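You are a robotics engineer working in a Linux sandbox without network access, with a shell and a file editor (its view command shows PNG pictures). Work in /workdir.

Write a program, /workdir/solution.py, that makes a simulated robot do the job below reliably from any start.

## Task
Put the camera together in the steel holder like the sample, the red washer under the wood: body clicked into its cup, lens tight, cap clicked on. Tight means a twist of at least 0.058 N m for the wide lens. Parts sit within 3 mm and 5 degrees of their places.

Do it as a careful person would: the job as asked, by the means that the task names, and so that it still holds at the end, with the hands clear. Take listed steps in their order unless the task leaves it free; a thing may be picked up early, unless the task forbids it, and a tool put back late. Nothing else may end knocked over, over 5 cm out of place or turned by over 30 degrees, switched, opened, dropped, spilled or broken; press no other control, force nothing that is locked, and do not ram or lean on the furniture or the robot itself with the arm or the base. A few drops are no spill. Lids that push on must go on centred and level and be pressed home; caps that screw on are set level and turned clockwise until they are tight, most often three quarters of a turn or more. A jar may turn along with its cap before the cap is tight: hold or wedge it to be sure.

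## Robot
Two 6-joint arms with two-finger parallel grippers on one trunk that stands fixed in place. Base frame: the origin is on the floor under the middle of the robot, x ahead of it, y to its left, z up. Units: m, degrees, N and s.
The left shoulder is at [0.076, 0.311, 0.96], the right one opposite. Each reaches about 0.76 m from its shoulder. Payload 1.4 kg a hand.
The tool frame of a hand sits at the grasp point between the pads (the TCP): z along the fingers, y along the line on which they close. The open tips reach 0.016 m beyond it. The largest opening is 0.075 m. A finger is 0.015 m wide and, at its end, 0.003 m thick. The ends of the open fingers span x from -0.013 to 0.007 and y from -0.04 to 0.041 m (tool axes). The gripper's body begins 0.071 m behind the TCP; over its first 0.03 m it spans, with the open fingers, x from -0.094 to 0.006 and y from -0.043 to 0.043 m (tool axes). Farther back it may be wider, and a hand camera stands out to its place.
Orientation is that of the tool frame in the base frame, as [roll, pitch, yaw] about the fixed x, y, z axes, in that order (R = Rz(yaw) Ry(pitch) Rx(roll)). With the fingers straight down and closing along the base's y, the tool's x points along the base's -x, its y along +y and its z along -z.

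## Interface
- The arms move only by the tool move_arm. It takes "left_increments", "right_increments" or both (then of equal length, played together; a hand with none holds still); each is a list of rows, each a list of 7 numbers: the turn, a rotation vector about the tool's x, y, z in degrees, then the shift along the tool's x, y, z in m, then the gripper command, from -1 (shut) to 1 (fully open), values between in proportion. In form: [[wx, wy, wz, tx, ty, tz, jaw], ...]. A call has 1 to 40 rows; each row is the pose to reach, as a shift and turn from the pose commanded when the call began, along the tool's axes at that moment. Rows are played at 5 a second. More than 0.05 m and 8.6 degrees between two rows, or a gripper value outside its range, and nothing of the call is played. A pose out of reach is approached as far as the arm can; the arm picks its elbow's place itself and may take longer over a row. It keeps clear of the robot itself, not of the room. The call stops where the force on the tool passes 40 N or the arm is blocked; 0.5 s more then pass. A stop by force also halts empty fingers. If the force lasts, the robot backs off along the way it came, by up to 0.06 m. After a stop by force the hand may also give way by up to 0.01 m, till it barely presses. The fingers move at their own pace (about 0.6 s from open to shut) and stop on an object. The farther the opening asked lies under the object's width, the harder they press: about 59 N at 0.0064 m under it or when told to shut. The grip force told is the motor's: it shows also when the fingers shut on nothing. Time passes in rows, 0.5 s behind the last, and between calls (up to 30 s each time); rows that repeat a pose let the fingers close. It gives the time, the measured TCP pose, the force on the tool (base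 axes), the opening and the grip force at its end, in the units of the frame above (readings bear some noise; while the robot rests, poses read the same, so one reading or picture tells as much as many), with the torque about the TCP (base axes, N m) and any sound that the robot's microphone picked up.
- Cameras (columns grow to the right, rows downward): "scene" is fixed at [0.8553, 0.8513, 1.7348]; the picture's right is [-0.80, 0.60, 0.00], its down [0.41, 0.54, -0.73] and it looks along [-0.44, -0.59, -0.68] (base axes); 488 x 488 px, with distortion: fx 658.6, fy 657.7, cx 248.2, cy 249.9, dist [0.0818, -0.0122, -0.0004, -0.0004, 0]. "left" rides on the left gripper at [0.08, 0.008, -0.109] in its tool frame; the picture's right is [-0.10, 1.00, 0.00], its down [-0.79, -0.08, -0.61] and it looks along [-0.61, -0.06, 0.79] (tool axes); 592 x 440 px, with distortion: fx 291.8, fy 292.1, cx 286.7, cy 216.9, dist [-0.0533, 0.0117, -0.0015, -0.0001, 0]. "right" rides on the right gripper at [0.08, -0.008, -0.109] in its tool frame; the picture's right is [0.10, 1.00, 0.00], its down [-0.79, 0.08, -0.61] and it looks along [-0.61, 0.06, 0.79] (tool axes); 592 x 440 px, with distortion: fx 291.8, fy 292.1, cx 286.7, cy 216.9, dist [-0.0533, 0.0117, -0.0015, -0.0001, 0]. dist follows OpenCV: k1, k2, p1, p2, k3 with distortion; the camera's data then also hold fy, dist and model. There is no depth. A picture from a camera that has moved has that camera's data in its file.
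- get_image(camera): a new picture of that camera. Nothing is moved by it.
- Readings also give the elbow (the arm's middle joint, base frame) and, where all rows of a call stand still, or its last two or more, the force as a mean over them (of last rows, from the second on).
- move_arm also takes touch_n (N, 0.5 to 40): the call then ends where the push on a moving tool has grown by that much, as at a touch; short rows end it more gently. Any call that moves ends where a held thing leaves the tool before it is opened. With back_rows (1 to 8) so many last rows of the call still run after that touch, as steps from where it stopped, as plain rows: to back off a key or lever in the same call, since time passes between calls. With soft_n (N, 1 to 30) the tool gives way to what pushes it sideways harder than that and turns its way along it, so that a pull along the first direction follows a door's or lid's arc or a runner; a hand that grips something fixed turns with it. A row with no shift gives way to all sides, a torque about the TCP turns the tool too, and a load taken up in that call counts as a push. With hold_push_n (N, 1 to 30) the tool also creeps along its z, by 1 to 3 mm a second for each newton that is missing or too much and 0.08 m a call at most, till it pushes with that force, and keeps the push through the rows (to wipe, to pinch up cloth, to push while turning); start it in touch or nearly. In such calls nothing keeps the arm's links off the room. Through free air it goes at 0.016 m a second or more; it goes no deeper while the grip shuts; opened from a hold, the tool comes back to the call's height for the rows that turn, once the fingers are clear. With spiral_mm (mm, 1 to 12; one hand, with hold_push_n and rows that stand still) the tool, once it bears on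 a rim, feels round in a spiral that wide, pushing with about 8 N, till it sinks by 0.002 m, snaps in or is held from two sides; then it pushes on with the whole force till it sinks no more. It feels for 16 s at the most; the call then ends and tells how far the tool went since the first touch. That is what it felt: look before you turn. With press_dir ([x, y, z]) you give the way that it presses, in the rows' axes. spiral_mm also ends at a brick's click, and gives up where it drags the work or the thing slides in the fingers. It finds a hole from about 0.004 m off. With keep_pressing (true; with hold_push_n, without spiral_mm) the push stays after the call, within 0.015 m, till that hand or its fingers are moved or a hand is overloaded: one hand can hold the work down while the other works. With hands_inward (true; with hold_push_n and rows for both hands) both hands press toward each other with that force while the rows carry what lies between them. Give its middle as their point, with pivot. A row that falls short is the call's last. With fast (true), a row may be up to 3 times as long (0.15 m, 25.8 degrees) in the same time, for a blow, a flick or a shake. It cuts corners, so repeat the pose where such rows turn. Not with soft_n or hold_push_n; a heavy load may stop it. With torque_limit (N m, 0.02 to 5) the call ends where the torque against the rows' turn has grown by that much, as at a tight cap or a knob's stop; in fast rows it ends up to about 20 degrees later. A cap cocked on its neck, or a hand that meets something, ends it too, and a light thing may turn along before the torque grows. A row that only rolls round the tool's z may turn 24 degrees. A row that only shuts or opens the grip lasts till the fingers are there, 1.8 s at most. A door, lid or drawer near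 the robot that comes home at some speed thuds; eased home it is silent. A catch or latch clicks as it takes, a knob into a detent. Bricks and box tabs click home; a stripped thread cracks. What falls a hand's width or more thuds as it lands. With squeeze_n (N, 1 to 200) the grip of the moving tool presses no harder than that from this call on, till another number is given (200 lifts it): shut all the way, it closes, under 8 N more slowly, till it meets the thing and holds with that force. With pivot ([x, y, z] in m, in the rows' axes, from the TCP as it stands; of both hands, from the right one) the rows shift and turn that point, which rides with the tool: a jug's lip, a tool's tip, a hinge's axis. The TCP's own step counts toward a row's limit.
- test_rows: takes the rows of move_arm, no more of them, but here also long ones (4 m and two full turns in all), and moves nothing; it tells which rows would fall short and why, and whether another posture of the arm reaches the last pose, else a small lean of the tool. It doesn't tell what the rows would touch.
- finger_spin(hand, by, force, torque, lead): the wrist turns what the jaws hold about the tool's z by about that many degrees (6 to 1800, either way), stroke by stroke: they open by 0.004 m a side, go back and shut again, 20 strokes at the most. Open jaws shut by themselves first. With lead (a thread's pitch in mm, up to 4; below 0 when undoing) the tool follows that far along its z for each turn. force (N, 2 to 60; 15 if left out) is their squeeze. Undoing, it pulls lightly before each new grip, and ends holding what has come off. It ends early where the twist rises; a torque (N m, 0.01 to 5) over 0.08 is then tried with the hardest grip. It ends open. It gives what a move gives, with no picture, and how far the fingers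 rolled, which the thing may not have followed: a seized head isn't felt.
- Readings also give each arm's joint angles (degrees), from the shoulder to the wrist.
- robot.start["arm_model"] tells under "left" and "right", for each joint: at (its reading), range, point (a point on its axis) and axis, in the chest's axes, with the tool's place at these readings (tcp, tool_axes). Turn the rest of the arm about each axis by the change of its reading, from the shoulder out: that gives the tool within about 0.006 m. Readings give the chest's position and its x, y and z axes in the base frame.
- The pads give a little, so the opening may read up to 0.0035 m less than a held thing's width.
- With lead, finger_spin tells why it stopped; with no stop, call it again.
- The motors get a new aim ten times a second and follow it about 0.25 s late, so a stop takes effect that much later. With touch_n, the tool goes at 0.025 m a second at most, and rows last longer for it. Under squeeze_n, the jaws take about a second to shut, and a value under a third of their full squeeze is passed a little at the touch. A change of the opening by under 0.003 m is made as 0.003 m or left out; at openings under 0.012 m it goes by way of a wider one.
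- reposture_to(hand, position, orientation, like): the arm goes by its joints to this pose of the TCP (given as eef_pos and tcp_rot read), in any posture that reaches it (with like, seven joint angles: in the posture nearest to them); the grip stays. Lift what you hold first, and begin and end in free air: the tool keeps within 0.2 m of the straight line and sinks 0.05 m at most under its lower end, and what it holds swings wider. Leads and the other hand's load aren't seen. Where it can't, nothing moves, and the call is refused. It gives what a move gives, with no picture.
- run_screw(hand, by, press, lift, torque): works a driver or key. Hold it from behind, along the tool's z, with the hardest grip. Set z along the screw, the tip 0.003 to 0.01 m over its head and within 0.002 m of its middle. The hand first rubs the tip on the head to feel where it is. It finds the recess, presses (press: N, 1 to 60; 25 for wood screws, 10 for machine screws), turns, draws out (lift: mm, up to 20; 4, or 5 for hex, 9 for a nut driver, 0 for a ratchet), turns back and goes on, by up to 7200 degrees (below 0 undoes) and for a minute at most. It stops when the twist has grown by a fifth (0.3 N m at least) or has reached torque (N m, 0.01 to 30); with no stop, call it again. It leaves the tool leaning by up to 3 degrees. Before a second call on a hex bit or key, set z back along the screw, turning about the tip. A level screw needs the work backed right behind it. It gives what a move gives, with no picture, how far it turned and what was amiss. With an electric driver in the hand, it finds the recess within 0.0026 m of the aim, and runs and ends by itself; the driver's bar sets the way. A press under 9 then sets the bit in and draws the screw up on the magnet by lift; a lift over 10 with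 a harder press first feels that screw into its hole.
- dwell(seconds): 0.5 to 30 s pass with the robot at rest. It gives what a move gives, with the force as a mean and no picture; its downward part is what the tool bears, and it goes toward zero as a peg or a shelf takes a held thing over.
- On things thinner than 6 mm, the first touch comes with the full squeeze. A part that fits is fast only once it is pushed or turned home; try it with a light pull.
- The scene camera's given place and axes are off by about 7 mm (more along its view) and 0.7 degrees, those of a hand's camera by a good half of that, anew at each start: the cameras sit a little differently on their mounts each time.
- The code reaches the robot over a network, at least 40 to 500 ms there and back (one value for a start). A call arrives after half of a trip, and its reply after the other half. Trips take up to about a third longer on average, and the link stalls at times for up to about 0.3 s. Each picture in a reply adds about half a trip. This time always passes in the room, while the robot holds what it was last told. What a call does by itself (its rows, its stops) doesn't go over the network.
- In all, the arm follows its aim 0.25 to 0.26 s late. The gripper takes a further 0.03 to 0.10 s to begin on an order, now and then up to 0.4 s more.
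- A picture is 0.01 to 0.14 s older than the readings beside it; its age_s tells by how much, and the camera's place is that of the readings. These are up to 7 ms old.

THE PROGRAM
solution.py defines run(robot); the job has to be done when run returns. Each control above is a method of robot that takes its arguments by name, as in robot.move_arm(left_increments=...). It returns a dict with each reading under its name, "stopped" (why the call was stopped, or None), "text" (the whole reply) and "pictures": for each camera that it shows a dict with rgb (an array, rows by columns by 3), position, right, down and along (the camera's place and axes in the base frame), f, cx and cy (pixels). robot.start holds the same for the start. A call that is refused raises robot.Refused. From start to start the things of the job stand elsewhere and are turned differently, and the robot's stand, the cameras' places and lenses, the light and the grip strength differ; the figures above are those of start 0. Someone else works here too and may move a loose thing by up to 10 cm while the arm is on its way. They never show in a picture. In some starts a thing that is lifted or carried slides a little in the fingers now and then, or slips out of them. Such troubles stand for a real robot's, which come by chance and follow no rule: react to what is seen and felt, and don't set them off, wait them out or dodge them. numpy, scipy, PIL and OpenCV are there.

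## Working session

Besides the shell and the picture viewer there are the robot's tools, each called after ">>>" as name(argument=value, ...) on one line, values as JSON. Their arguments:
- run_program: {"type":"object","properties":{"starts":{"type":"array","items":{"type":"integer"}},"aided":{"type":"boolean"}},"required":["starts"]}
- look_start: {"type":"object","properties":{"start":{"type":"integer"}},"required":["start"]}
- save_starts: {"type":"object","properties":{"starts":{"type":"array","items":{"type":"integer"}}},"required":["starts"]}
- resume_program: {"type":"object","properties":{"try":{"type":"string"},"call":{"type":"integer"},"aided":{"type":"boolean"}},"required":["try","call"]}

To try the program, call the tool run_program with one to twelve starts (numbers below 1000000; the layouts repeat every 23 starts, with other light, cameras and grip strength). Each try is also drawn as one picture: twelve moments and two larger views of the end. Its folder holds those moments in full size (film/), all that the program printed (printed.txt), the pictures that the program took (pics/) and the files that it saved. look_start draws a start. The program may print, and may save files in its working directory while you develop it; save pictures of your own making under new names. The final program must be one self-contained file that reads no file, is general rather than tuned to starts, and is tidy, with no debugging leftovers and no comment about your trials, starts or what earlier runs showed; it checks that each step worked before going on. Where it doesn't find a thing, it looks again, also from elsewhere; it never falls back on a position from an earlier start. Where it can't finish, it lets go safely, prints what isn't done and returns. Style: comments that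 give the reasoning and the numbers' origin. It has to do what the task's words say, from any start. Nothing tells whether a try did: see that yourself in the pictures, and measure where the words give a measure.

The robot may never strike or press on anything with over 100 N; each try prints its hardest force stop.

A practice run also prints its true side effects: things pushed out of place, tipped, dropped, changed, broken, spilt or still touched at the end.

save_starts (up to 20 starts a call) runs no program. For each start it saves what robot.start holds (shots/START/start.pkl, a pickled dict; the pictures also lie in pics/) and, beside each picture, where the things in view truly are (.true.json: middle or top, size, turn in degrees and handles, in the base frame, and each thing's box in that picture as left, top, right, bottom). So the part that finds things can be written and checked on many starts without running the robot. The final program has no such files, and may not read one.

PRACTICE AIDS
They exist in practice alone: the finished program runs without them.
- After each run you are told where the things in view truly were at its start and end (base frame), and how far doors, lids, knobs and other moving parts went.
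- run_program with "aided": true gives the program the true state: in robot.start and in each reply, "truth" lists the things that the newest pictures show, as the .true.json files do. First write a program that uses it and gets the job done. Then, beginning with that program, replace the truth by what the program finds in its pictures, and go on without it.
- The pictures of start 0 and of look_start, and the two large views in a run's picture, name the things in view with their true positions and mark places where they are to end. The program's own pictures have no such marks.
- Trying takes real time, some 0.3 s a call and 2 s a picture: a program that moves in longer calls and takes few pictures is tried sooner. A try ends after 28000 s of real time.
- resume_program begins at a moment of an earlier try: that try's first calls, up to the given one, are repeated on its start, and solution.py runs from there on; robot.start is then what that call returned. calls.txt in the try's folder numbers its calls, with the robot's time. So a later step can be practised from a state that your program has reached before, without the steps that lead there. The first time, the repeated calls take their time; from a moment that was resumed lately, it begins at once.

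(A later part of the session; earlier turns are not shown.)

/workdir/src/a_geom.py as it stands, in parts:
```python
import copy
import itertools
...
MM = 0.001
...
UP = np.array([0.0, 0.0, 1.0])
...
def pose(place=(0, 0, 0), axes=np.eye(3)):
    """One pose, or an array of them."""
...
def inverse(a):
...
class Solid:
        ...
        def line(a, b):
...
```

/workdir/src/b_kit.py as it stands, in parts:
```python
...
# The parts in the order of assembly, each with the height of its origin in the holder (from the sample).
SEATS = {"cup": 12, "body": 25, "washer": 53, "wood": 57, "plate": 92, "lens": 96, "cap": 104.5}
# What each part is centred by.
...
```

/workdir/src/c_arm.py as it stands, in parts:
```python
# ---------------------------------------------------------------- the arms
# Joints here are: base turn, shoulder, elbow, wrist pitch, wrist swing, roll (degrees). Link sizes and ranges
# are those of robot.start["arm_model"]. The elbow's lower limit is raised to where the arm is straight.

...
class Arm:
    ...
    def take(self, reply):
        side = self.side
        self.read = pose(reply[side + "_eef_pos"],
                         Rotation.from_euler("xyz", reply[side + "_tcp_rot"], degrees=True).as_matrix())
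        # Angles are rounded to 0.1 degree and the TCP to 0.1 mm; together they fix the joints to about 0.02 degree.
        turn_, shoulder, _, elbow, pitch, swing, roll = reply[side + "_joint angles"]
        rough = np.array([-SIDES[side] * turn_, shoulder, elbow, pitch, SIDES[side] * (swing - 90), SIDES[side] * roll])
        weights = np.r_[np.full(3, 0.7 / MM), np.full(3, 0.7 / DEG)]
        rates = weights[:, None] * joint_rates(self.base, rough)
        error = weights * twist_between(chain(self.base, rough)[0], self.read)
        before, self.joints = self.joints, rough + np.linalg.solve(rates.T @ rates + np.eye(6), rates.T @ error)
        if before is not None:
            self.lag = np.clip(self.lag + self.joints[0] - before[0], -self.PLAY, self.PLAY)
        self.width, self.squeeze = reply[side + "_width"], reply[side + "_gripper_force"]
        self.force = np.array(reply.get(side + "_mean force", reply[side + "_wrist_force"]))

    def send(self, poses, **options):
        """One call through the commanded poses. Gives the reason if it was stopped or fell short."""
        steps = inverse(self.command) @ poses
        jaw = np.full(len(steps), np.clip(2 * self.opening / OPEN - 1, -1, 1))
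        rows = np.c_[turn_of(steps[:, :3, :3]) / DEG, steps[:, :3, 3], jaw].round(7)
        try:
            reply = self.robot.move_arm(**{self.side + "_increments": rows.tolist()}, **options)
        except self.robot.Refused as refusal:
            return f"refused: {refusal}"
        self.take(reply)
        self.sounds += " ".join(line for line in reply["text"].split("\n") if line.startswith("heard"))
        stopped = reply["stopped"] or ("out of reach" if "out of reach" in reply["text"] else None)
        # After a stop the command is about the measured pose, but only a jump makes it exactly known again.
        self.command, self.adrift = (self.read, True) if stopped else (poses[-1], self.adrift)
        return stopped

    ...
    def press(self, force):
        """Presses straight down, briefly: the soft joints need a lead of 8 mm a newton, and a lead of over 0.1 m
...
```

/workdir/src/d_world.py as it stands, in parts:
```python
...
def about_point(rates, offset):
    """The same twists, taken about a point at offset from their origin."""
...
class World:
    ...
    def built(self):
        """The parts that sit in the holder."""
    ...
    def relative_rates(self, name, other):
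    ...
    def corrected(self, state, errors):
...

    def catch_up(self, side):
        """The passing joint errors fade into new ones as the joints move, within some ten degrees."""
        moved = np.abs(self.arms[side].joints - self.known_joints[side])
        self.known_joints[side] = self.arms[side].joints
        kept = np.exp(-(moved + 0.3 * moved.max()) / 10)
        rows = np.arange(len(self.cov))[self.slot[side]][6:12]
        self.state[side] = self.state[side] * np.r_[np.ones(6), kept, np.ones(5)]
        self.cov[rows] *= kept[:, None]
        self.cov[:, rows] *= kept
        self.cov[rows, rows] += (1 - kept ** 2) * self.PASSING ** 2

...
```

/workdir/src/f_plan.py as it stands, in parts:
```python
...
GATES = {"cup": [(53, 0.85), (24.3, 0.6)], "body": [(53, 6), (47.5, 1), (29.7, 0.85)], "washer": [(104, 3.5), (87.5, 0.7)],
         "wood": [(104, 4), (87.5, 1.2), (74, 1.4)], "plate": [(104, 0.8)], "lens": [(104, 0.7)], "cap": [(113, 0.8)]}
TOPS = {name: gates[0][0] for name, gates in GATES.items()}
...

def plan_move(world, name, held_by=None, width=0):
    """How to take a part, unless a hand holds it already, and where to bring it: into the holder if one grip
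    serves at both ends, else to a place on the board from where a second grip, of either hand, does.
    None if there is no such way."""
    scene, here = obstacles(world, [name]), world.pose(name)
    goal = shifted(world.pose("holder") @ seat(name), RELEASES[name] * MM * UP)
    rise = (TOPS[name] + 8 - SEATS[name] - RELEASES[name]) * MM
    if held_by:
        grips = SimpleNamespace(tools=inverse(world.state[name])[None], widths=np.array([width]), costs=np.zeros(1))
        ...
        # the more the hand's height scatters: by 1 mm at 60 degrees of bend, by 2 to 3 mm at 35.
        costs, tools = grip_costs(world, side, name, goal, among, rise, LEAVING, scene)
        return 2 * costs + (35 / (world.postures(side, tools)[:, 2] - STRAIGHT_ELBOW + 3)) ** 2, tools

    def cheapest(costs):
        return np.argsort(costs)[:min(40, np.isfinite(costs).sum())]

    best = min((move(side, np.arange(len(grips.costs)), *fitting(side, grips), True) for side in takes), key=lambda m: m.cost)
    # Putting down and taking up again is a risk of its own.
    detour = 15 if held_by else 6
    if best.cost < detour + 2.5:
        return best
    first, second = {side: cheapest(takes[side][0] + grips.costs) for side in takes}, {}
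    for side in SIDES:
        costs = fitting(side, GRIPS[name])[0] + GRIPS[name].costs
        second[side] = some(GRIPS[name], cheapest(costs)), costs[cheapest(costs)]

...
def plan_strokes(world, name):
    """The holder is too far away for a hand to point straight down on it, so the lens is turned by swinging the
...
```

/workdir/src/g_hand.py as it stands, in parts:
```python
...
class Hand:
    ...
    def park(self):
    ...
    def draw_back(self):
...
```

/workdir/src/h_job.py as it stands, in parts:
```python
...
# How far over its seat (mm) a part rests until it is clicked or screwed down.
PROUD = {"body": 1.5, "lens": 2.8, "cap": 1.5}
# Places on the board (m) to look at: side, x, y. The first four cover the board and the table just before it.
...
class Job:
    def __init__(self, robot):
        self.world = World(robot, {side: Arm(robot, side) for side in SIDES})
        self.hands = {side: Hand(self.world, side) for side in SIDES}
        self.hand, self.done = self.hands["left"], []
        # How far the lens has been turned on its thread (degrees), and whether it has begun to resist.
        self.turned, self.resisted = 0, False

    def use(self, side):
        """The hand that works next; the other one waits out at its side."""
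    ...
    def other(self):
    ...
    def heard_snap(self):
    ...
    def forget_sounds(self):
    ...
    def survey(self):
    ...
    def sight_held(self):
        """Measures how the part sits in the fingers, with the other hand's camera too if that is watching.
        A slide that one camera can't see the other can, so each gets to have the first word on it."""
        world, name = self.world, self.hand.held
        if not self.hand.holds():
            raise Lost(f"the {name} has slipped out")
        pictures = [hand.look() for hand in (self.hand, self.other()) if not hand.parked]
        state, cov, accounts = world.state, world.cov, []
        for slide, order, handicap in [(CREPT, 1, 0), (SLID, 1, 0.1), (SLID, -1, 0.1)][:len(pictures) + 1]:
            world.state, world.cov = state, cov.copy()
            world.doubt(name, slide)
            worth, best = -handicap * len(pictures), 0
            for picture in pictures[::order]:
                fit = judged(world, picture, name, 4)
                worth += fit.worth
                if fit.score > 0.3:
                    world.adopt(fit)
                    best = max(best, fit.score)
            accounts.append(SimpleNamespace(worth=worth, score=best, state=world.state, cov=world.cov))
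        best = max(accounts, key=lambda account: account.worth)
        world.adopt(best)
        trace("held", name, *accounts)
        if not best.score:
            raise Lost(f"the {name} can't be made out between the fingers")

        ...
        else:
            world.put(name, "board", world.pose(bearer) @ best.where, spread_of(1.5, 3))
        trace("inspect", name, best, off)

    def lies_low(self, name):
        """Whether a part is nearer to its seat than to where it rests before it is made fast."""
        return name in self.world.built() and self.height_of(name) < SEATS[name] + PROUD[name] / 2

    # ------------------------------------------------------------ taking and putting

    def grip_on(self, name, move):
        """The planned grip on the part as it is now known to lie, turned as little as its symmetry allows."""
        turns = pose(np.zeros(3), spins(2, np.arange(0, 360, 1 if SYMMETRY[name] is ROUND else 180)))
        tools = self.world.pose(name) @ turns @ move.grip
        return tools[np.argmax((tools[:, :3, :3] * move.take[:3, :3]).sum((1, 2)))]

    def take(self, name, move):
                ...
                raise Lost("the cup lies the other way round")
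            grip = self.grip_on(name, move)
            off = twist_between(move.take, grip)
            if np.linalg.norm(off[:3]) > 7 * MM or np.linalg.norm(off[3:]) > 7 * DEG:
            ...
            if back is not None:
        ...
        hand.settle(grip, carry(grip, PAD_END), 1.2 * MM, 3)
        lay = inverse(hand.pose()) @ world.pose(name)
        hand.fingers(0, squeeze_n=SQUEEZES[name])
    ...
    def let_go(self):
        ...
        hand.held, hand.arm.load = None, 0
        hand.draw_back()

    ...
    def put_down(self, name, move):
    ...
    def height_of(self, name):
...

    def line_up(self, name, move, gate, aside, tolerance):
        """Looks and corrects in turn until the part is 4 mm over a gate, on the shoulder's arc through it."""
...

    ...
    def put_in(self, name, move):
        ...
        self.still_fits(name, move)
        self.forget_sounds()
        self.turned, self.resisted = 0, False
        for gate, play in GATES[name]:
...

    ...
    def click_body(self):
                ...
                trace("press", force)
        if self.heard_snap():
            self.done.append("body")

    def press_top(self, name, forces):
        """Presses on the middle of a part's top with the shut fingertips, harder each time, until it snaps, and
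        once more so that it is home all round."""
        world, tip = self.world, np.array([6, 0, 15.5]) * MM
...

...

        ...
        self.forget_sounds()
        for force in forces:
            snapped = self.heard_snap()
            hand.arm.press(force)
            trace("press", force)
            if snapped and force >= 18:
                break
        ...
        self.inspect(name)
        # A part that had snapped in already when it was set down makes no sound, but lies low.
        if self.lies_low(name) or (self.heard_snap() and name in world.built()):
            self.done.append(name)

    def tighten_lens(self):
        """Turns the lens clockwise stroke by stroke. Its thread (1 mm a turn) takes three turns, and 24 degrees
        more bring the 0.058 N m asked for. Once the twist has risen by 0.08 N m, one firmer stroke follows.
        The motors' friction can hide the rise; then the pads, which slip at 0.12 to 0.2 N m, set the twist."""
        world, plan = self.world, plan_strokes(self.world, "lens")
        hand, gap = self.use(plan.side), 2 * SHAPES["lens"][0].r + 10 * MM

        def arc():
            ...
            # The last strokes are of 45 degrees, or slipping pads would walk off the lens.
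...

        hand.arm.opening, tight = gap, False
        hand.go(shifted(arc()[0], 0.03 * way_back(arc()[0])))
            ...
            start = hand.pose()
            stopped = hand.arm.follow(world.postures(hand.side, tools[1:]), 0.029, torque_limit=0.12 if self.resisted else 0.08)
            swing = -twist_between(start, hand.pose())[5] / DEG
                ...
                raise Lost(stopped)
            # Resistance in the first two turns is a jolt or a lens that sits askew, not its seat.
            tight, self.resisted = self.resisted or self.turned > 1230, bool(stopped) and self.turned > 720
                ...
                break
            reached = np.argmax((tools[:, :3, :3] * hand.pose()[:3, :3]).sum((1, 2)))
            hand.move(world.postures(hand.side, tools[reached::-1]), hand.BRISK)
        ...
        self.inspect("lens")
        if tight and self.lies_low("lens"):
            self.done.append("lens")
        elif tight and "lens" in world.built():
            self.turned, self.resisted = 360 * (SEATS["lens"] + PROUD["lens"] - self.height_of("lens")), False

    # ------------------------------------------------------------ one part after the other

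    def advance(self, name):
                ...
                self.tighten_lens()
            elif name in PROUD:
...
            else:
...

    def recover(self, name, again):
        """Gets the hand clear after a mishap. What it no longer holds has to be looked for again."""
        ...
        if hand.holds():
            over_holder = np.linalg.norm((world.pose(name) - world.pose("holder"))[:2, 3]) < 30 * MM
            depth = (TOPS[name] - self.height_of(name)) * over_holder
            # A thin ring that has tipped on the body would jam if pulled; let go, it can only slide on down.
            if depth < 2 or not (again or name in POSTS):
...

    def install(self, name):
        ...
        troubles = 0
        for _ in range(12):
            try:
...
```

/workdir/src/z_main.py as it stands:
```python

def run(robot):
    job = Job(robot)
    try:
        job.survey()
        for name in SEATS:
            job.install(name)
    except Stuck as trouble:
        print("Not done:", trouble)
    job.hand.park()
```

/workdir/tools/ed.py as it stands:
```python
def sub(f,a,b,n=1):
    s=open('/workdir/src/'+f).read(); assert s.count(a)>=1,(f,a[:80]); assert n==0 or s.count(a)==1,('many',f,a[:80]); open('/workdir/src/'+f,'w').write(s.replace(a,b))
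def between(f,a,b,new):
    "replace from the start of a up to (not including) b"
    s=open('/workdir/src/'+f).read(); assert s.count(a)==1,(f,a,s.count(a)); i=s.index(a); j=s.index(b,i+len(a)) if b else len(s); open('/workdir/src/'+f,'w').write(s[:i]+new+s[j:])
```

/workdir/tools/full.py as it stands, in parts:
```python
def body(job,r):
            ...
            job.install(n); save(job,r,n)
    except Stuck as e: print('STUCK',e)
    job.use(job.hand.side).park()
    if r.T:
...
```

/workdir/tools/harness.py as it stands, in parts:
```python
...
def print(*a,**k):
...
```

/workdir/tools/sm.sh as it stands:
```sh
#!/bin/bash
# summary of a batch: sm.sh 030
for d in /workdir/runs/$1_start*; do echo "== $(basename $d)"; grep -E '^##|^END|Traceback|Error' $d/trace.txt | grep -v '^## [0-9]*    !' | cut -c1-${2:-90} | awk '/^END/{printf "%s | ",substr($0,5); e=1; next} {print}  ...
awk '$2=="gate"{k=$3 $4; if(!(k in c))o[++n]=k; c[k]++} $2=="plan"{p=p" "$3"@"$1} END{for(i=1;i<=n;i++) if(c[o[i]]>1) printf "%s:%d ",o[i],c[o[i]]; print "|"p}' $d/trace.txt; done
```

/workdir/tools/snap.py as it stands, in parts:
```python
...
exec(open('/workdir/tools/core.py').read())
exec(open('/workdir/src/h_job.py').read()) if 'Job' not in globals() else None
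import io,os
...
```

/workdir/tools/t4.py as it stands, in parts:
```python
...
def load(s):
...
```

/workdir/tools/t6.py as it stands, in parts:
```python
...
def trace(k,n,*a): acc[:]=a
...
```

View /workdir/view/a.png

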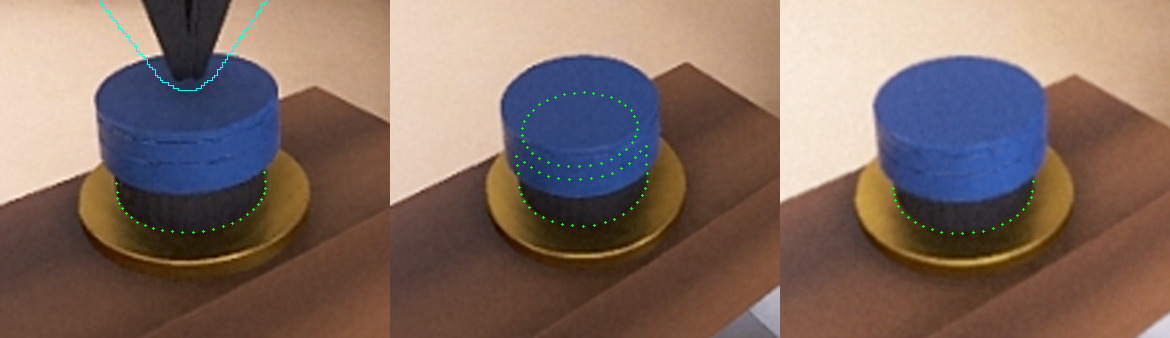

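```bash
cd /workdir; grep -H 'heard' runs/030_start*/trace.txt runs/026_start*/trace.txt | cut -c1-80; awk '$1>=423 && $1<440' runs/030_start2/trace.txt | cut -c1-140; python3 tools/lg.py 030_start2 428 439 | cut -c1-120
```

```text
runs/030_start18/trace.txt:   !169 heard: snap
runs/030_start18/trace.txt:   !549 heard: snap
runs/030_start2/trace.txt:   !143 heard: snap
runs/030_start2/trace.txt:   !445 heard: snap
runs/030_start8/trace.txt:   !153 heard: snap
runs/030_start8/trace.txt:   !489 heard: snap
runs/026_start13/trace.txt:   !154 heard: snap
runs/026_start3/trace.txt:   !148 heard: snap
runs/026_start3/trace.txt:   !463 heard: snap
runs/026_start8/trace.txt:   !250 heard: snap
423 watch 40.2 -50.4
426 held cap [w2.80 s0.68] [w2.63 s0.68] [w2.66 s0.69] T: 1.0 -0.9 120.0 t1 y-11 E: 0.7 -0.7 120.6 t1 y37
432 held cap [w2.80 s0.68] [w2.60 s0.68] [w2.61 s0.69] T: 0.0 0.1 116.0 t1 y-11 E: -0.2 0.1 116.7 t1 y37
435 held cap [w2.62 s0.67] [w2.43 s0.68] [w2.44 s0.67] T: -1.0 -0.9 109.0 t1 y-11 E: -0.9 -0.4 109.7 t1 y38
435 gate cap 113 109.7 T: -1.0 -0.9 109.0 t1 y-11 E: -0.9 -0.4 109.7 t1 y38
439 inspect cap [w1.64] [ 0.2 -0.4  1.2  0.   0.  -0. ] T: 0.0 -1.0 106.0 t0 y-10 E: 0.1 -0.6 106.1 t0 y-0
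428 move r 10 jaw-1.00  w34.3 g8 [550.   12.1 903.7] [31.1, 36.9, 0.0, 87.5, 2.3, 84.5, -2.8] 
429 move r 8 jaw-1.00  w34.3 g9 [548.4  11.2 901.9] [31.1, 36.9, 0.0, 87.5, 2.9, 84.5, -2.8] 
430 move r 8 jaw-1.00  w34.3 g8 [549.1  11.9 903.2] [31.2, 36.9, 0.0, 87.5, 2.5, 84.5, -2.8] 
431 pic right
432 pic left
433 move r 11 jaw-1.00  w34.3 g9 [548.6  11.1 896.2] [31.1, 37.6, 0.0, 87.5, 2.4, 84.5, -2.8] 
434 pic right
435 pic left
436 move r 11 jaw-1.00  w34.3 g10 [548.7  12.3 895.5] [31.5, 37.3, 0.0, 89.2, -0.2, 85.2, -3.1] 
437 move r 2 jaw0.13  w42.3 g0 [548.7  12.2 895.5] [31.4, 37.2, 0.0, 89.2, -0.2, 85.2, -3.1] 
438 move r 14 jaw0.13  w42.3 g0 [542.    6.2 932.6] [31.3, 32.6, 0.0, 87.8, 6.1, 85.2, -3.1] 
439 pic right
```

```bash
cd /workdir; f(){ awk -v a=$2 -v b=$3 '{n=($1=="##")?$2:$1; sub(/!/,"",n)} n+0>=a && n+0<=b' runs/$1/trace.txt | sed -E 's/ s0\.[0-9]+//g; s/ i[01]\.[0-9]+//g' | cut -c1-135; }; declare -f f > tools/f.sh; f 030_start8 84 108; f 030_start8 207 275; echo; f 030_start18 235 262
```

```text
85 take body [w1.28] T: -104.6 232.3 18.8 t97 y-160 E: -105.2 232.8 19.1 t97 y-161
87 take body [w1.28] T: -104.6 232.3 18.8 t97 y-160 E: -105.6 232.9 19.1 t97 y-161
93 held body [w1.49] [w1.38] T: -105.6 231.3 43.8 t97 y-160 E: -105.7 232.3 45.0 t97 y-160
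   !94 stopped in row 16 (left hand): the held thing left the tool; the commanded pose is now the measured one
## 94 body: stopped in row 16 (left hand): the held thing left the tool; the commanded pose is now the measured one
100 plan body left final c0.8 w22 take(h-114 l27) put(h0 l70)
102 take body [w1.38] T: -58.9 216.3 18.8 t97 y156 E: -60.0 215.7 18.9 t97 y156
104 take body [w1.31] T: -58.9 216.3 18.8 t97 y156 E: -60.3 216.1 18.9 t96 y156
106 take body [w1.11] T: -58.9 216.3 18.8 t97 y156 E: -60.5 216.3 18.8 t96 y156
207 inspect washer [w1.64] [ 0.  -0.3  0.1  0.   0.  -0. ] T: 0.0 0.0 53.0 t0 y-16 E: -0.0 -0.5 53.9 t0 y-0
207 plan wood right final c1.5 w50 take(h90 l51) put(h90 l50)
211 take wood [w1.55] T: -122.0 -150.0 -0.5 t0 y0 E: -121.5 -150.1 -0.0 t1 y1
213 take wood [w1.53] T: -122.0 -150.0 -0.5 t0 y0 E: -122.2 -150.4 -0.1 t0 y-0
215 take wood [w1.54] T: -122.0 -150.0 -0.5 t0 y0 E: -122.7 -150.6 -0.1 t0 y-0
218 held wood [w0.00] [w-0.10] T: -123.0 -150.0 25.5 t0 y0 E: -124.0 -192.4 25.5 t1 y180
## 218 wood: the wood can't be made out between the fingers
220 plan wood right final c2.3 w50 take(h89 l50) put(h90 l50)
221 watch 92.8 -11.3
225 held wood [w1.20] [w1.01] [w1.01] T: -1.7 42.0 108.5 t1 y-0 E: -2.9 0.7 108.8 t3 y-180
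229 held wood [w1.35] [w1.31] [w0.90] T: 1.9 42.0 103.5 t3 y-1 E: -1.5 0.4 105.4 t1 y180
232 held wood [w1.24] [w1.19] [w0.87] T: 1.9 42.0 105.5 t3 y-0 E: -0.3 0.0 107.4 t2 y-180
235 held wood [w1.41] [w1.41] [w1.40] T: 1.9 42.0 102.5 t3 y-0 E: -1.1 -0.1 104.7 t2 y-179
235 gate wood 104 104.7 T: 1.9 42.0 102.5 t3 y-0 E: -1.1 -0.1 104.7 t2 y-179
238 held wood [w1.40] [w1.38] [w1.41] T: 1.9 43.0 102.5 t3 y-0 E: -0.4 -0.2 104.6 t1 y-178
238 gate wood 104 104.6 T: 1.9 43.0 102.5 t3 y-0 E: -0.4 -0.2 104.6 t1 y-178
241 held wood [w1.27] [w1.29] [w0.93] T: 2.9 43.0 105.5 t3 y-0 E: 0.1 4.0 107.5 t3 y-176
245 held wood [w1.47] [w1.32] [w1.34] T: 8.2 37.9 102.5 t4 y-4 E: 0.5 1.2 105.0 t1 y-180
## 245 wood: the wood has slid in the fingers
247 plan wood right relay c16.6 w50 take(h86 l46) put(h102 l47)
251 held wood [w0.48] [w0.41] T: -122.1 99.2 22.5 t3 y11 E: -117.2 60.5 24.5 t0 y-165
253 held wood [w0.54] [w0.51] T: -126.1 98.2 2.5 t3 y11 E: -120.5 59.8 4.5 t1 y-165
257 plan wood right final c0.8 w50 take(h105 l50) put(h90 l50)
259 take wood [w0.52] T: -126.0 100.0 -0.5 t0 y12 E: -121.0 59.4 -0.1 t0 y-164
## 259 wood: the wood isn't where it was
262 plan wood right final c0.8 w50 take(h102 l50) put(h90 l50)
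264 take wood [w1.51] T: -126.0 100.0 -0.5 t0 y12 E: -128.2 99.5 0.2 t0 y12
266 take wood [w1.58] T: -126.0 100.0 -0.5 t0 y12 E: -128.0 99.5 0.2 t0 y12
268 take wood [w1.62] T: -126.0 100.0 -0.5 t0 y12 E: -128.0 99.5 0.2 t0 y12
271 held wood [w1.68] [w1.61] T: -127.0 100.0 24.5 t0 y12 E: -127.9 98.9 24.8 t0 y-168
272 watch 91.1 -1.3

235 inspect washer [w1.63] [-0.1 -0.5 -0.2  0.   0.  -0. ] T: 1.0 0.0 53.0 t0 y-68 E: 0.6 -0.7 53.8 t0 y-1
235 plan wood right final c2.0 w50 take(h90 l50) put(h90 l50)
238 take wood [w1.54] T: -122.0 -150.0 -0.5 t0 y0 E: -122.0 -150.9 0.2 t0 y0
240 take wood [w1.53] T: -122.0 -150.0 -0.5 t0 y0 E: -121.2 -150.0 0.2 t1 y0
242 take wood [w1.47] T: -122.0 -150.0 -0.5 t0 y0 E: -121.2 -149.2 0.1 t1 y-0
246 held wood [w1.07] [w1.14] T: -121.0 -150.0 25.5 t0 y0 E: -120.6 -118.0 24.9 t8 y-176
## 246 wood: the wood has slid in the fingers
248 plan wood right final c15.5 w50 take(h90 l51) put(h85 l43)
249 watch 87.9 -0.1
253 held wood [w2.79] [w2.65] [w3.04] T: 2.4 -28.2 112.7 t8 y-4 E: -0.6 -30.1 113.5 t8 y176
## 253 wood: the wood has slid in the fingers
255 plan wood right final c1.4 w50 take(h85 l42) put(h90 l50)
258 watch 93.6 -10.1
262 held wood [w3.27] [w2.68] [w3.07] T: 0.3 -1.0 107.5 t1 y-0 E: -0.2 -1.0 108.1 t0 y180
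```

```bash
cd /workdir; python3 - <<'E'
exec(open('/workdir/tools/ed.py').read())
sub('h_job.py','lay = inverse(hand.pose()) @ world.pose(name)','lay = inverse(hand.pose()) @ grip @ inverse(move.grip)')
sub('d_world.py','''    def catch_up(self, side):''','''    def confine(self, name, other, point, axis, play):
        """Takes it as measured that a point of a thing lies within play of the other's middle, along one of its axes."""
        here, frame = self.pose(name), self.pose(other)
        lever = here[:3, :3] @ point
        row = frame[:3, axis] @ about_point(self.relative_rates(name, other), lever)[:3]
        gain = self.cov @ row / (row @ self.cov @ row + play ** 2 / 3)
        self.state = self.corrected(self.state, -gain * (frame[:3, axis] @ (here[:3, 3] + lever - frame[:3, 3])))
        self.cov = self.cov - np.outer(gain, row @ self.cov)

    def catch_up(self, side):''')
sub('h_job.py','''        state, cov, accounts = world.state, world.cov, []
''','''        # Between the uprights the cup is too much in their shade for the other hand, but they guide it anyway.
        guided = name == "cup" and self.over_holder(name) and self.height_of(name) < TOPS[name] - 8
        pictures = pictures[:1] if guided else pictures
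        state, cov, accounts = world.state, world.cov, []
''')
sub('h_job.py','''            worth, best = -handicap * len(pictures), 0
''','''            for height in (0, TOPS[name] - self.height_of(name)) * bool(guided):
                world.confine(name, "holder", height * MM * UP, 0, GATES[name][0][1] * MM)
            worth, best = -handicap * len(pictures), 0
''')
sub('h_job.py','''    def line_up(self''','''    def over_holder(self, name):
        return np.linalg.norm((self.world.pose(name) - self.world.pose("holder"))[:2, 3]) < 30 * MM

    def line_up(self''')
sub('h_job.py','''            over_holder = np.linalg.norm((world.pose(name) - world.pose("holder"))[:2, 3]) < 30 * MM
            depth = (TOPS[name] - self.height_of(name)) * over_holder
''','''            depth = (TOPS[name] - self.height_of(name)) * self.over_holder(name)
''')
# sounds
sub('c_arm.py','''        self.sounds += " ".join(line for line in reply["text"].split("\\n") if line.startswith("heard"))
''','')
sub('c_arm.py','''        self.width, self.squeeze = reply[side + "_width"], reply[side + "_gripper_force"]
        self.force = np.array(reply.get(side + "_mean force", reply[side + "_wrist_force"]))
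''','''        self.width, self.squeeze = reply[side + "_width"], reply[side + "_gripper_force"]
        self.sounds += " ".join(line for line in reply["text"].split("\\n") if line.startswith("heard"))
''')
sub('h_job.py','''harder each time, until it snaps, and
        once more so that it is home all round."""''','''harder each time, until it snaps."""''')
between('h_job.py','''        self.forget_sounds()
        for force in forces:''','        hand.draw_back()','''        for force in forces:
            if not self.heard_snap():
                hand.arm.press(force)
                trace("press", force)
''')
sub('h_job.py','''        # A part that had snapped in already when it was set down makes no sound, but lies low.
        if self.lies_low(name) or (self.heard_snap() and name in world.built()):''','''        if self.heard_snap() and name in world.built():''')
sub('h_job.py','''            elif name in PROUD:
''','''            elif name in PROUD and not self.heard_snap():
''')
sub('h_job.py','''        if self.heard_snap():
            self.done.append("body")

''','''
''')
sub('h_job.py','''        if self.heard_snap() and name in world.built():
            self.done.append(name)
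''','')
between('h_job.py','    def lies_low','    # ------------------------------------------------------------ taking','')
sub('h_job.py','if tight and self.lies_low("lens"):','if tight and "lens" in world.built() and self.height_of("lens") < SEATS["lens"] + 0.6 * PROUD["lens"]:')
sub('b_kit.py','"cap": 104.5}','"cap": 105}')
sub('h_job.py','"cap": 1.5}','"cap": 1}')
# lens
between('h_job.py','''        """Turns the lens clockwise stroke''','        world, plan = self.world, plan_strokes(self.world, "lens")','''        """Turns the lens clockwise stroke by stroke. Its thread (1 mm a turn) takes three turns, and 24 degrees
        more bring the 0.058 N m asked for. It is tight once the twist has risen by 0.08 and then by 0.12 N m.
        The motors' friction can hide the rise; then the pads, which slip at 0.12 to 0.2 N m, set the twist."""
''')
sub('h_job.py','return tools[:10] if self.resisted or self.turned > 1020 else tools','return tools[:10] if self.turned > 1020 else tools')
sub('h_job.py','hand.arm.opening, tight = gap, False','hand.arm.opening, stops = gap, 0')
sub('h_job.py','0.12 if self.resisted else 0.08','0.12 if stops else 0.08')
between('h_job.py','            # Resistance in the first two turns','            reached = ','''            # The motors' friction can also feign a rise, so before the thread's end it takes four in a row.
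            stops = stops + 1 if stopped else 0
            if stops >= (2 if self.turned > 1100 else 4) or self.turned > 1200:
                break
''')
between('h_job.py','        if tight and "lens" in world.built()','    # ------------------------------------------------------------ one part after','''        if "lens" in world.built():
            if self.height_of("lens") < SEATS["lens"] + 0.6 * PROUD["lens"]:
                self.done.append("lens")
            self.turned = 360 * (SEATS["lens"] + PROUD["lens"] - self.height_of("lens"))

''')
sub('h_job.py','''(degrees), and whether it has begun to resist.
        self.turned, self.resisted = 0, False''','''(degrees).
        self.turned = 0''')
sub('h_job.py','''        self.turned, self.resisted = 0, False
''','''        self.turned = 0
''')
sub('h_job.py','for _ in range(12):','for _ in range(20):')
sub('f_plan.py','def plan_move(world, name, held_by=None, width=0):','def plan_move(world, name, held_by=None, width=0, into_holder=True):')
sub('f_plan.py','''    # Putting down and taking up again''','''    best.cost = best.cost if into_holder else np.inf
    # Putting down and taking up again''')
s=open('src/h_job.py').read()
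s+='''
    def withdraw(self):
        """Leaves nothing in the fingers and both hands at rest, however far the job has got."""
        world, hand, name = self.world, self.hand, self.hand.held
        with contextlib.suppress(Lost):
            if name:
                self.recover(name, False)
            move = hand.held and plan_move(world, name, hand.side, hand.held_width, into_holder=False)
            if move:
                self.put_down(name, move)
        with contextlib.suppress(Lost):
            if hand.held:
                self.let_go()
        for each in (hand, self.other()):
            with contextlib.suppress(Lost):
                each.park()
'''
open('src/h_job.py','w').write(s)
sub('a_geom.py','import copy','import contextlib\nimport copy')
open('src/z_main.py','w').write('''

def run(robot):
    job = Job(robot)
    try:
        job.survey()
        for name in SEATS:
            job.install(name)
    except (Stuck, Lost) as trouble:
        print(f"Giving up: {trouble}. Not done:", ", ".join(name for name in SEATS if name not in job.done))
    job.withdraw()
''')
s=open('tools/full.py').read().replace("job.use(job.hand.side).park()","job.withdraw()").replace("except Stuck as e","except (Stuck,Lost) as e"); open('tools/full.py','w').write(s)
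E
sed -n '/def advance/,/def withdraw/p' src/h_job.py | head -24; python3 -c "
import pickle; print(repr(pickle.load(open('shots/3/start.pkl','rb'))['text'][:60]))"; tools/build.sh tools/full.py
```

```text
    def advance(self, name):
        """The next step for a part, from whatever state it is in."""
        world, hand = self.world, self.hand
        if name in world.built():
            if name == "lens":
                self.tighten_lens()
            elif name in PROUD and not self.heard_snap():
                self.press_top(name, (10, 14, 18, 22, 26) if name == "cap" else (18, 22, 26, 30))
            else:
                self.done.append(name)
        elif name not in world.state:
            self.locate(name, self.last_seen)
        else:
            self.last_seen = world.pose(name)[:3, 3]
            move = plan_move(world, name, hand.held and hand.side, hand.held_width)
            trace("plan", name, move)
            if move is None:
                raise Stuck(f"there is no way to take the {name} from where it lies")
            if not hand.held:
                self.take(name, move)
                self.still_fits(name, move)
            (self.put_in if move.final else self.put_down)(name, move)

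    def recover(self, name, again):
'time_s: 0.0\nleft_eef_pos: [0.2528, 0.4775, 1.0272]\nleft_tcp_'
2094 solution.py
```

>>> run_program(starts=[4,6,7,21], aided=true)

```text
start 4: the program ran to its end; ended at 1467 s after 549 calls; force stops 0; side effects: none; picture: runs/031_start4/film.png
truly, at the start (base frame, m): grooved cup middle [0.546, 0.191, 0.776], turned 11.0 degrees; red washer middle [0.54, 0.115, 0.767], turned -90.0 degrees; door piece middle [0.498, -0.329, 0.775], turned -133.0 degrees; brass plate middle [0.635, 0.12, 0.767], turned -90.0 degrees; camera body middle [0.594, 0.191, 0.772], turned -49.0 degrees; wide lens middle [0.482, -0.026, 0.766], turned -16.0 degrees; lens cap middle [0.485, 0.04, 0.764], turned 83.0 degrees; white kit board middle [0.595, -0.09, 0.766], turned -90.0 degrees; camera holder middle [0.655, -0.09, 0.795], turned -90.0 degrees; camera sample middle [0.643, -0.28, 0.788], turned -90.0 degrees
truly, at the end (base frame, m): grooved cup middle [0.655, -0.091, 0.788], turned -23.0 degrees; door piece middle [0.655, -0.09, 0.833], turned 88.0 degrees; brass plate middle [0.655, -0.091, 0.852], turned -151.0 degrees; camera body middle [0.655, -0.091, 0.823], turned 86.0 degrees; wide lens middle [0.655, -0.091, 0.862], turned -129.0 degrees; lens cap middle [0.655, -0.09, 0.87], turned 59.0 degrees
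truly, parts that move: left mouse button turns from 0 (shut) to 2 (open) degrees: -0 at the start, -0 to -0 on the way, -0 at the end; right mouse button turns from 0 (shut) to 2 (open) degrees: -0 at the start, -0 to -0 on the way, -0 at the end; camera antenna turns from 0 (shut) to 90 (open) degrees: 1.3 at the start, 1.3 to 1.3 on the way, 1.3 at the end; right control key slides from 0 (shut) to 2 (open) mm: -0 at the start, -0 to -0 on the way, -0 at the end; right alt key slides from 0 (shut) to 2 (open) mm: -0 at the start, -0 to -0 on the way, -0 at the end; scroll wheel turns from 0 (shut) to 360 (open) degrees: -0 at the start, -0 to -0 on the way, -0 at the end; down arrow key slides from 0 (shut) to 2 (open) mm: -0 at the start, -0 to -0 on the way, -0 at the end; left arrow key slides from 0 (shut) to 2 (open) mm: -0 at the start, -0 to -0 on the way, -0 at the end
done 7 calls 549 lost 0

start 6: the program ran to its end; ended at 1364 s after 490 calls; force stops 0; side effects: none; picture: runs/031_start6/film.png
truly, at the start (base frame, m): grooved cup middle [0.443, -0.005, 0.765], turned 99.0 degrees; red washer middle [0.54, 0.265, 0.767], turned -90.0 degrees; door piece middle [0.497, -0.148, 0.775], turned 77.0 degrees; brass plate middle [0.635, 0.27, 0.767], turned -90.0 degrees; camera body middle [0.537, 0.017, 0.772], turned 156.0 degrees; wide lens middle [0.528, 0.342, 0.766], turned 124.0 degrees; lens cap middle [0.472, 0.179, 0.764], turned 49.0 degrees; camera sample middle [0.643, -0.13, 0.788], turned -90.0 degrees; white kit board middle [0.595, 0.06, 0.766], turned -90.0 degrees
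truly, at the end (base frame, m): door piece middle [0.659, 0.058, 0.833], turned 93.0 degrees; brass plate middle [0.659, 0.058, 0.852], turned -111.0 degrees; wide lens middle [0.66, 0.058, 0.862], turned -22.0 degrees; lens cap middle [0.66, 0.058, 0.87], turned 98.0 degrees
truly, parts that move: left mouse button turns from 0 (shut) to 2 (open) degrees: -0 at the start, -0 to -0 on the way, -0 at the end; right mouse button turns from 0 (shut) to 2 (open) degrees: -0 at the start, -0 to -0 on the way, -0 at the end; left arrow key slides from 0 (shut) to 2 (open) mm: -0 at the start, -0 to -0 on the way, -0 at the end; right control key slides from 0 (shut) to 2 (open) mm: -0 at the start, -0 to -0 on the way, -0 at the end; camera antenna turns from 0 (shut) to 90 (open) degrees: 1.3 at the start, 1.3 to 1.3 on the way, 1.3 at the end; power bank button slides from 0 (shut) to 2 (open) mm: -0 at the start, -0 to -0 on the way, -0 at the end; focus ring turns from 0 (shut) to 120 (open) degrees: 60 at the start, 60 to 60 on the way, 60 at the end; right arrow key slides from 0 (shut) to 2 (open) mm: -0 at the start, -0 to -0 on the way, -0 at the end
done 7 calls 490 lost 2

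start 7: the program ran to its end; ended at 1992 s after 773 calls; force stops 0; side effects: none; picture: runs/031_start7/film.png
truly, at the start (base frame, m): grooved cup middle [0.413, 0.171, 0.776], turned -163.0 degrees; red washer middle [0.44, 0.115, 0.767], turned -90.0 degrees; door piece middle [0.36, 0.066, 0.774], turned -82.0 degrees; brass plate middle [0.535, 0.12, 0.767], turned -90.0 degrees; camera body middle [0.494, 0.048, 0.772], turned -70.0 degrees; wide lens middle [0.426, -0.335, 0.766], turned 141.0 degrees; lens cap middle [0.363, -0.028, 0.762], turned 11.0 degrees; white kit board middle [0.495, -0.09, 0.766], turned -90.0 degrees; camera holder middle [0.555, -0.09, 0.795], turned -90.0 degrees; camera sample middle [0.543, -0.28, 0.788], turned -90.0 degrees; left mouse button middle [0.637, 0.319, 0.763], turned to -0.0 degrees (shut 0.0, open 2.0)
truly, at the end (base frame, m): grooved cup middle [0.555, -0.091, 0.788], turned 131.0 degrees; red washer middle [0.554, -0.091, 0.813], turned -100.0 degrees; door piece middle [0.555, -0.091, 0.833], turned -91.0 degrees; brass plate middle [0.555, -0.091, 0.852], turned -94.0 degrees; camera body middle [0.555, -0.091, 0.823], turned 86.0 degrees; wide lens middle [0.555, -0.091, 0.862], turned -168.0 degrees; lens cap middle [0.555, -0.091, 0.868], turned -49.0 degrees; camera sample middle [0.543, -0.28, 0.788], turned -90.0 degrees
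truly, parts that move: left mouse button turns from 0 (shut) to 2 (open) degrees: -0 at the start, -0 to -0 on the way, -0 at the end; right mouse button turns from 0 (shut) to 2 (open) degrees: -0 at the start, -0 to -0 on the way, -0 at the end; camera antenna turns from 0 (shut) to 90 (open) degrees: 1.3 at the start, 1.3 to 1.3 on the way, 1.3 at the end; right control key slides from 0 (shut) to 2 (open) mm: -0 at the start, -0 to -0 on the way, -0 at the end; right alt key slides from 0 (shut) to 2 (open) mm: -0 at the start, -0 to -0 on the way, -0 at the end; scroll wheel turns from 0 (shut) to 360 (open) degrees: -0 at the start, -0 to -0 on the way, -0 at the end; down arrow key slides from 0 (shut) to 2 (open) mm: -0 at the start, -0 to -0 on the way, -0 at the end; focus ring turns from 0 (shut) to 120 (open) degrees: 60 at the start, 60 to 60 on the way, 60 at the end
done 7 calls 773 lost 14

start 21: the program ran to its end; ended at 1676 s after 689 calls; force stops 0; side effects: none; picture: runs/031_start21/film.png
truly, at the start (base frame, m): grooved cup middle [0.435, 0.032, 0.776], turned 174.0 degrees; red washer middle [0.49, 0.165, 0.767], turned -90.0 degrees; door piece middle [0.503, 0.041, 0.775], turned -75.0 degrees; brass plate middle [0.585, 0.17, 0.767], turned -90.0 degrees; camera body middle [0.618, 0.071, 0.772], turned 179.0 degrees; wide lens middle [0.446, -0.063, 0.766], turned 127.0 degrees; lens cap middle [0.413, 0.129, 0.762], turned -10.0 degrees; white kit board middle [0.545, -0.04, 0.766], turned -90.0 degrees; camera holder middle [0.605, -0.04, 0.795], turned -90.0 degrees; camera sample middle [0.593, -0.23, 0.788], turned -90.0 degrees
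truly, at the end (base frame, m): grooved cup middle [0.606, -0.04, 0.788], turned -173.0 degrees; red washer middle [0.606, -0.04, 0.813], turned -125.0 degrees; door piece middle [0.606, -0.04, 0.833], turned -92.0 degrees; brass plate middle [0.606, -0.04, 0.852], turned -86.0 degrees; camera body middle [0.606, -0.04, 0.823], turned 86.0 degrees; wide lens middle [0.606, -0.04, 0.862], turned 144.0 degrees; lens cap middle [0.606, -0.04, 0.868], turned -81.0 degrees; camera sample middle [0.594, -0.23, 0.788], turned -90.0 degrees
truly, parts that move: left mouse button turns from 0 (shut) to 2 (open) degrees: -0 at the start, -0 to -0 on the way, -0 at the end; scroll wheel turns from 0 (shut) to 360 (open) degrees: -0 at the start, -0 to -0 on the way, -0 at the end; right mouse button turns from 0 (shut) to 2 (open) degrees: -0 at the start, -0 to -0 on the way, -0 at the end; left arrow key slides from 0 (shut) to 2 (open) mm: -0 at the start, -0 to -0 on the way, -0 at the end; right control key slides from 0 (shut) to 2 (open) mm: -0 at the start, -0 to -0 on the way, -0 at the end; right alt key slides from 0 (shut) to 2 (open) mm: -0 at the start, -0 to -0 on the way, -0 at the end; camera antenna turns from 0 (shut) to 90 (open) degrees: 1.3 at the start, 1.3 to 1.3 on the way, 1.3 at the end; focus ring turns from 0 (shut) to 120 (open) degrees: 60 at the start, 60 to 60 on the way, 60 at the end
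done 7 calls 689 lost 9
```

```bash
cd /workdir; tools/sm.sh 031
```

```text
== 031_start21
## 255 wood: the fingers didn't close on the wood
## 270 wood: the wood has slid in the fingers
## 284 wood: the wood isn't where it was
## 310 wood: the wood isn't where it was
## 317 wood: the wood isn't where it was
## 344 wood: the wood isn't where it was
## 368 wood: stopped in row 8 (right hand): the held thing left the tool; the commanded po
## 375 wood: the wood isn't where it was
## 397 wood: the wood has slid in the fingers
cup 0.0 -1.0 12.0 t0 y-173 | body 0.0 -1.0 25.6 t0 y86 | washer 0.0 -1.0 53.0 t0 y-125 | wood 0.0 -1.0 57.5 t0 y-2 | plate 0.0 -1.0 92.0 t0 y-86 | lens 0.0 -1.0 95.7 t0 y144 | cap 0.0 -1.0 104.0 t0 y-81 | 
cup53:2 body29.7:2 washer104:2 washer87.5:4 wood87.5:3 | cup@13 body@87 body@109 washer@188 wood@242 wood@258 wood@272 wood@281 wood@289 wood@307 wood@315 wood@322 wood@341 wood@349 wood@367 wood@372 wood@380 wood@399 plate@454 lens@490 cap@633
== 031_start4
cup 0.0 -1.0 12.0 t0 y-23 | body 0.0 -1.0 25.6 t0 y86 | washer 0.0 0.0 53.0 t0 y-115 | wood 0.0 0.0 57.5 t0 y178 | plate 0.0 -1.0 92.0 t0 y-151 | lens 0.0 -1.0 95.7 t0 y-129 | cap 0.0 0.0 106.0 t0 y59 | 
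cup24.3:2 lens104:5 | cup@13 body@88 body@109 washer@162 wood@211 wood@231 plate@274 plate@295 lens@329 cap@492
== 031_start6
## 24 cup: the cup has slid in the fingers
## 206 wood: the wood has slid in the fingers
cup 0.0 0.0 12.0 t0 y101 | body 0.0 0.0 25.6 t0 y86 | washer 0.1 1.0 53.0 t0 y-154 | wood -1.0 0.1 57.5 t0 y178 | plate -1.0 0.1 92.0 t0 y-116 | lens 0.0 0.0 95.7 t0 y-27 | cap 0.0 0.0 106.0 t0 y93 | 
cup24.3:2 washer104:2 plate104:2 | cup@13 cup@26 cup@35 body@104 washer@154 wood@194 wood@208 wood@217 plate@254 lens@286 cap@421
== 031_start7
## 102 body: the fingers didn't close on the body
## 107 body: the body lies otherwise than was thought
## 182 washer: the washer isn't where it was
## 189 washer: the washer isn't where it was
## 215 washer: the washer has slid in the fingers
## 253 washer: the washer has slid in the fingers
## 345 washer: the washer has slid in the fingers
## 400 wood: the wood has slid in the fingers
## 405 wood: out of reach
## 412 wood: out of reach
## 419 wood: out of reach
## 426 wood: out of reach
## 433 wood: out of reach
## 440 wood: out of reach
cup 0.0 -1.0 12.0 t0 y131 | body 0.0 -1.0 25.6 t0 y86 | washer -1.0 -1.0 53.0 t0 y-100 | wood 0.0 -1.0 57.5 t0 y-1 | plate 0.0 -1.0 92.0 t0 y-94 | lens 0.0 -1.0 95.7 t0 y-168 | cap 0.0 -1.0 104.0 t0 y-49 | 
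washer104:3 washer87.5:5 wood74:2 plate104:5 | cup@13 body@89 body@105 body@110 body@131 washer@178 washer@187 washer@194 washer@219 washer@257 washer@349 wood@388 wood@402 wood@407 wood@414 wood@421 wood@428 wood@435 wood@442 plate@479 lens@597 cap@727
```

```bash
cd /workdir; . tools/f.sh; f 031_start21 242 402 | grep -v watch
```

```text
242 inspect washer [w1.64] [ 0.   0.2 -0.9  0.   0.  -0. ] T: 0.0 1.0 53.0 t0 y-112 E: -0.4 0.7 53.1 t0 y0
242 plan wood right relay c9.3 w50 take(h105 l40) put(h90 l50)
247 take wood [w1.41] T: -102.0 81.0 -0.5 t0 y15 E: -102.0 82.3 0.2 t0 y15
249 take wood [w1.41] T: -102.0 81.0 -0.5 t0 y15 E: -101.5 82.1 0.3 t0 y15
251 take wood [w1.34] T: -102.0 81.0 -0.5 t0 y15 E: -101.5 82.1 0.3 t0 y15
## 255 wood: the fingers didn't close on the wood
258 plan wood right relay c9.3 w50 take(h105 l40) put(h90 l50)
260 take wood [w1.40] T: -101.0 86.0 -0.5 t0 y17 E: -101.7 82.3 0.2 t0 y15
262 take wood [w1.38] T: -101.0 86.0 -0.5 t0 y17 E: -100.8 85.2 0.3 t1 y16
264 take wood [w1.37] T: -102.0 85.0 -0.5 t0 y17 E: -100.6 85.4 0.3 t2 y16
270 held wood [w1.63] [w1.53] T: -100.0 87.0 26.5 t0 y16 E: -99.4 87.9 26.5 t0 y16
## 270 wood: the wood has slid in the fingers
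272 plan wood right relay c17.3 w50 take(h108 l39) put(h89 l51)
275 held wood [w1.64] [w1.55] T: -136.2 71.3 76.7 t89 y144 E: -121.2 79.2 77.9 t90 y180
277 held wood [w1.58] [w1.48] T: -118.8 41.5 55.0 t90 y-131 E: -119.4 78.3 56.5 t90 y179
281 plan wood right final c1.5 w35 take(h0 l80) put(h-10 l90)
284 take wood [w0.47] T: -114.8 43.4 118.9 t117 y87 E: -118.9 78.6 55.3 t90 y180
## 284 wood: the wood isn't where it was
289 plan wood right relay c8.6 w50 take(h2 l40) put(h105 l50)
291 take wood [w1.44] T: -143.0 57.0 34.5 t180 y92 E: -142.3 57.2 0.3 t0 y92
293 take wood [w1.36] T: -143.0 57.0 34.5 t180 y92 E: -142.4 57.1 0.2 t0 y92
295 take wood [w1.22] T: -143.0 57.0 34.5 t180 y92 E: -142.6 57.5 0.3 t0 y92
298 held wood [w1.51] [w1.41] T: -143.0 57.0 59.5 t180 y92 E: -142.7 57.7 25.2 t1 y92
301 held wood [w1.57] [w1.47] T: -120.6 41.8 82.3 t91 y68 E: -118.2 75.4 80.5 t89 y15
303 held wood [w1.42] [w1.31] T: -138.4 55.0 58.0 t90 y155 E: -125.7 77.8 57.6 t89 y15
307 plan wood right final c1.5 w35 take(h15 l80) put(h-10 l90)
310 take wood [w0.02] T: -96.4 56.8 148.7 t147 y106 E: -121.1 77.3 55.1 t90 y15
## 310 wood: the wood isn't where it was
315 plan wood right relay c8.6 w50 take(h12 l50) put(h105 l40)
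317 take wood [w-0.15] T: -116.0 123.0 34.5 t180 y105 E: -87.1 79.7 0.1 t1 y102
## 317 wood: the wood isn't where it was
322 plan wood right relay c8.6 w50 take(h15 l50) put(h105 l40)
324 take wood [w1.58] T: -116.0 123.0 34.5 t180 y105 E: -114.8 123.0 0.2 t0 y105
326 take wood [w1.59] T: -116.0 123.0 34.5 t180 y105 E: -114.2 122.6 0.5 t0 y105
328 take wood [w1.61] T: -116.0 123.0 34.5 t180 y105 E: -115.1 123.0 0.3 t0 y104
332 held wood [w1.52] [w1.41] T: -117.0 122.0 57.5 t180 y105 E: -116.3 122.5 22.5 t1 y105
335 held wood [w1.71] [w1.61] T: -115.6 82.5 82.0 t90 y-137 E: -119.6 117.2 81.1 t90 y14
337 held wood [w1.70] [w1.60] T: -140.5 101.3 57.3 t91 y-1 E: -127.5 117.1 56.8 t90 y15
341 plan wood right final c1.5 w35 take(h15 l80) put(h-10 l90)
344 take wood [w-0.01] T: -98.9 95.3 143.6 t153 y105 E: -124.4 117.1 55.2 t91 y15
## 344 wood: the wood isn't where it was
349 plan wood right relay c8.6 w50 take(h14 l50) put(h105 l40)
351 take wood [w1.60] T: -91.0 106.0 34.5 t180 y105 E: -89.9 106.1 0.2 t1 y104
353 take wood [w1.58] T: -91.0 106.0 34.5 t180 y105 E: -89.6 106.1 0.3 t0 y104
355 take wood [w1.59] T: -91.0 106.0 34.5 t180 y105 E: -89.1 105.8 0.5 t0 y104
358 held wood [w1.57] [w1.45] T: -91.0 106.0 57.5 t180 y105 E: -89.2 105.4 23.0 t0 y104
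361 held wood [w1.72] [w1.61] T: -124.7 43.3 80.3 t91 y64 E: -121.2 75.6 78.9 t89 y15
363 held wood [w1.71] [w1.61] T: -139.1 54.2 59.0 t90 y158 E: -126.7 76.7 58.4 t90 y15
367 plan wood right final c1.5 w35 take(h15 l79) put(h-10 l90)
   !368 stopped in row 8 (right hand): the held thing left the tool; the commanded pose is now the measured one
## 368 wood: stopped in row 8 (right hand): the held thing left the tool; the commanded pose is now the measured one
372 plan wood right final c1.5 w35 take(h15 l79) put(h-10 l90)
375 take wood [w0.32] T: -95.5 62.7 55.0 t90 y12 E: -121.8 75.9 55.2 t90 y15
## 375 wood: the wood isn't where it was
380 plan wood left final c6.3 w35 take(h-20 l79) put(h10 l90)
385 take wood [w1.65] T: -100.2 46.4 55.0 t90 y39 E: -107.2 12.8 55.2 t90 y160
387 take wood [w1.68] T: -100.2 46.4 55.0 t90 y39 E: -107.6 12.2 55.1 t90 y161
389 take wood [w1.67] T: -100.2 46.4 55.0 t90 y39 E: -108.0 12.0 55.2 t90 y161
392 held wood [w1.59] [w1.49] T: -93.2 44.5 76.0 t90 y11 E: -109.0 12.8 75.9 t90 y161
397 held wood [w2.98] [w2.99] [w2.99] T: -2.7 4.0 108.5 t1 y1 E: -1.3 3.7 108.7 t0 y-179
## 397 wood: the wood has slid in the fingers
399 plan wood left final c7.9 w34 take(h9 l90) put(h8 l90)
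```

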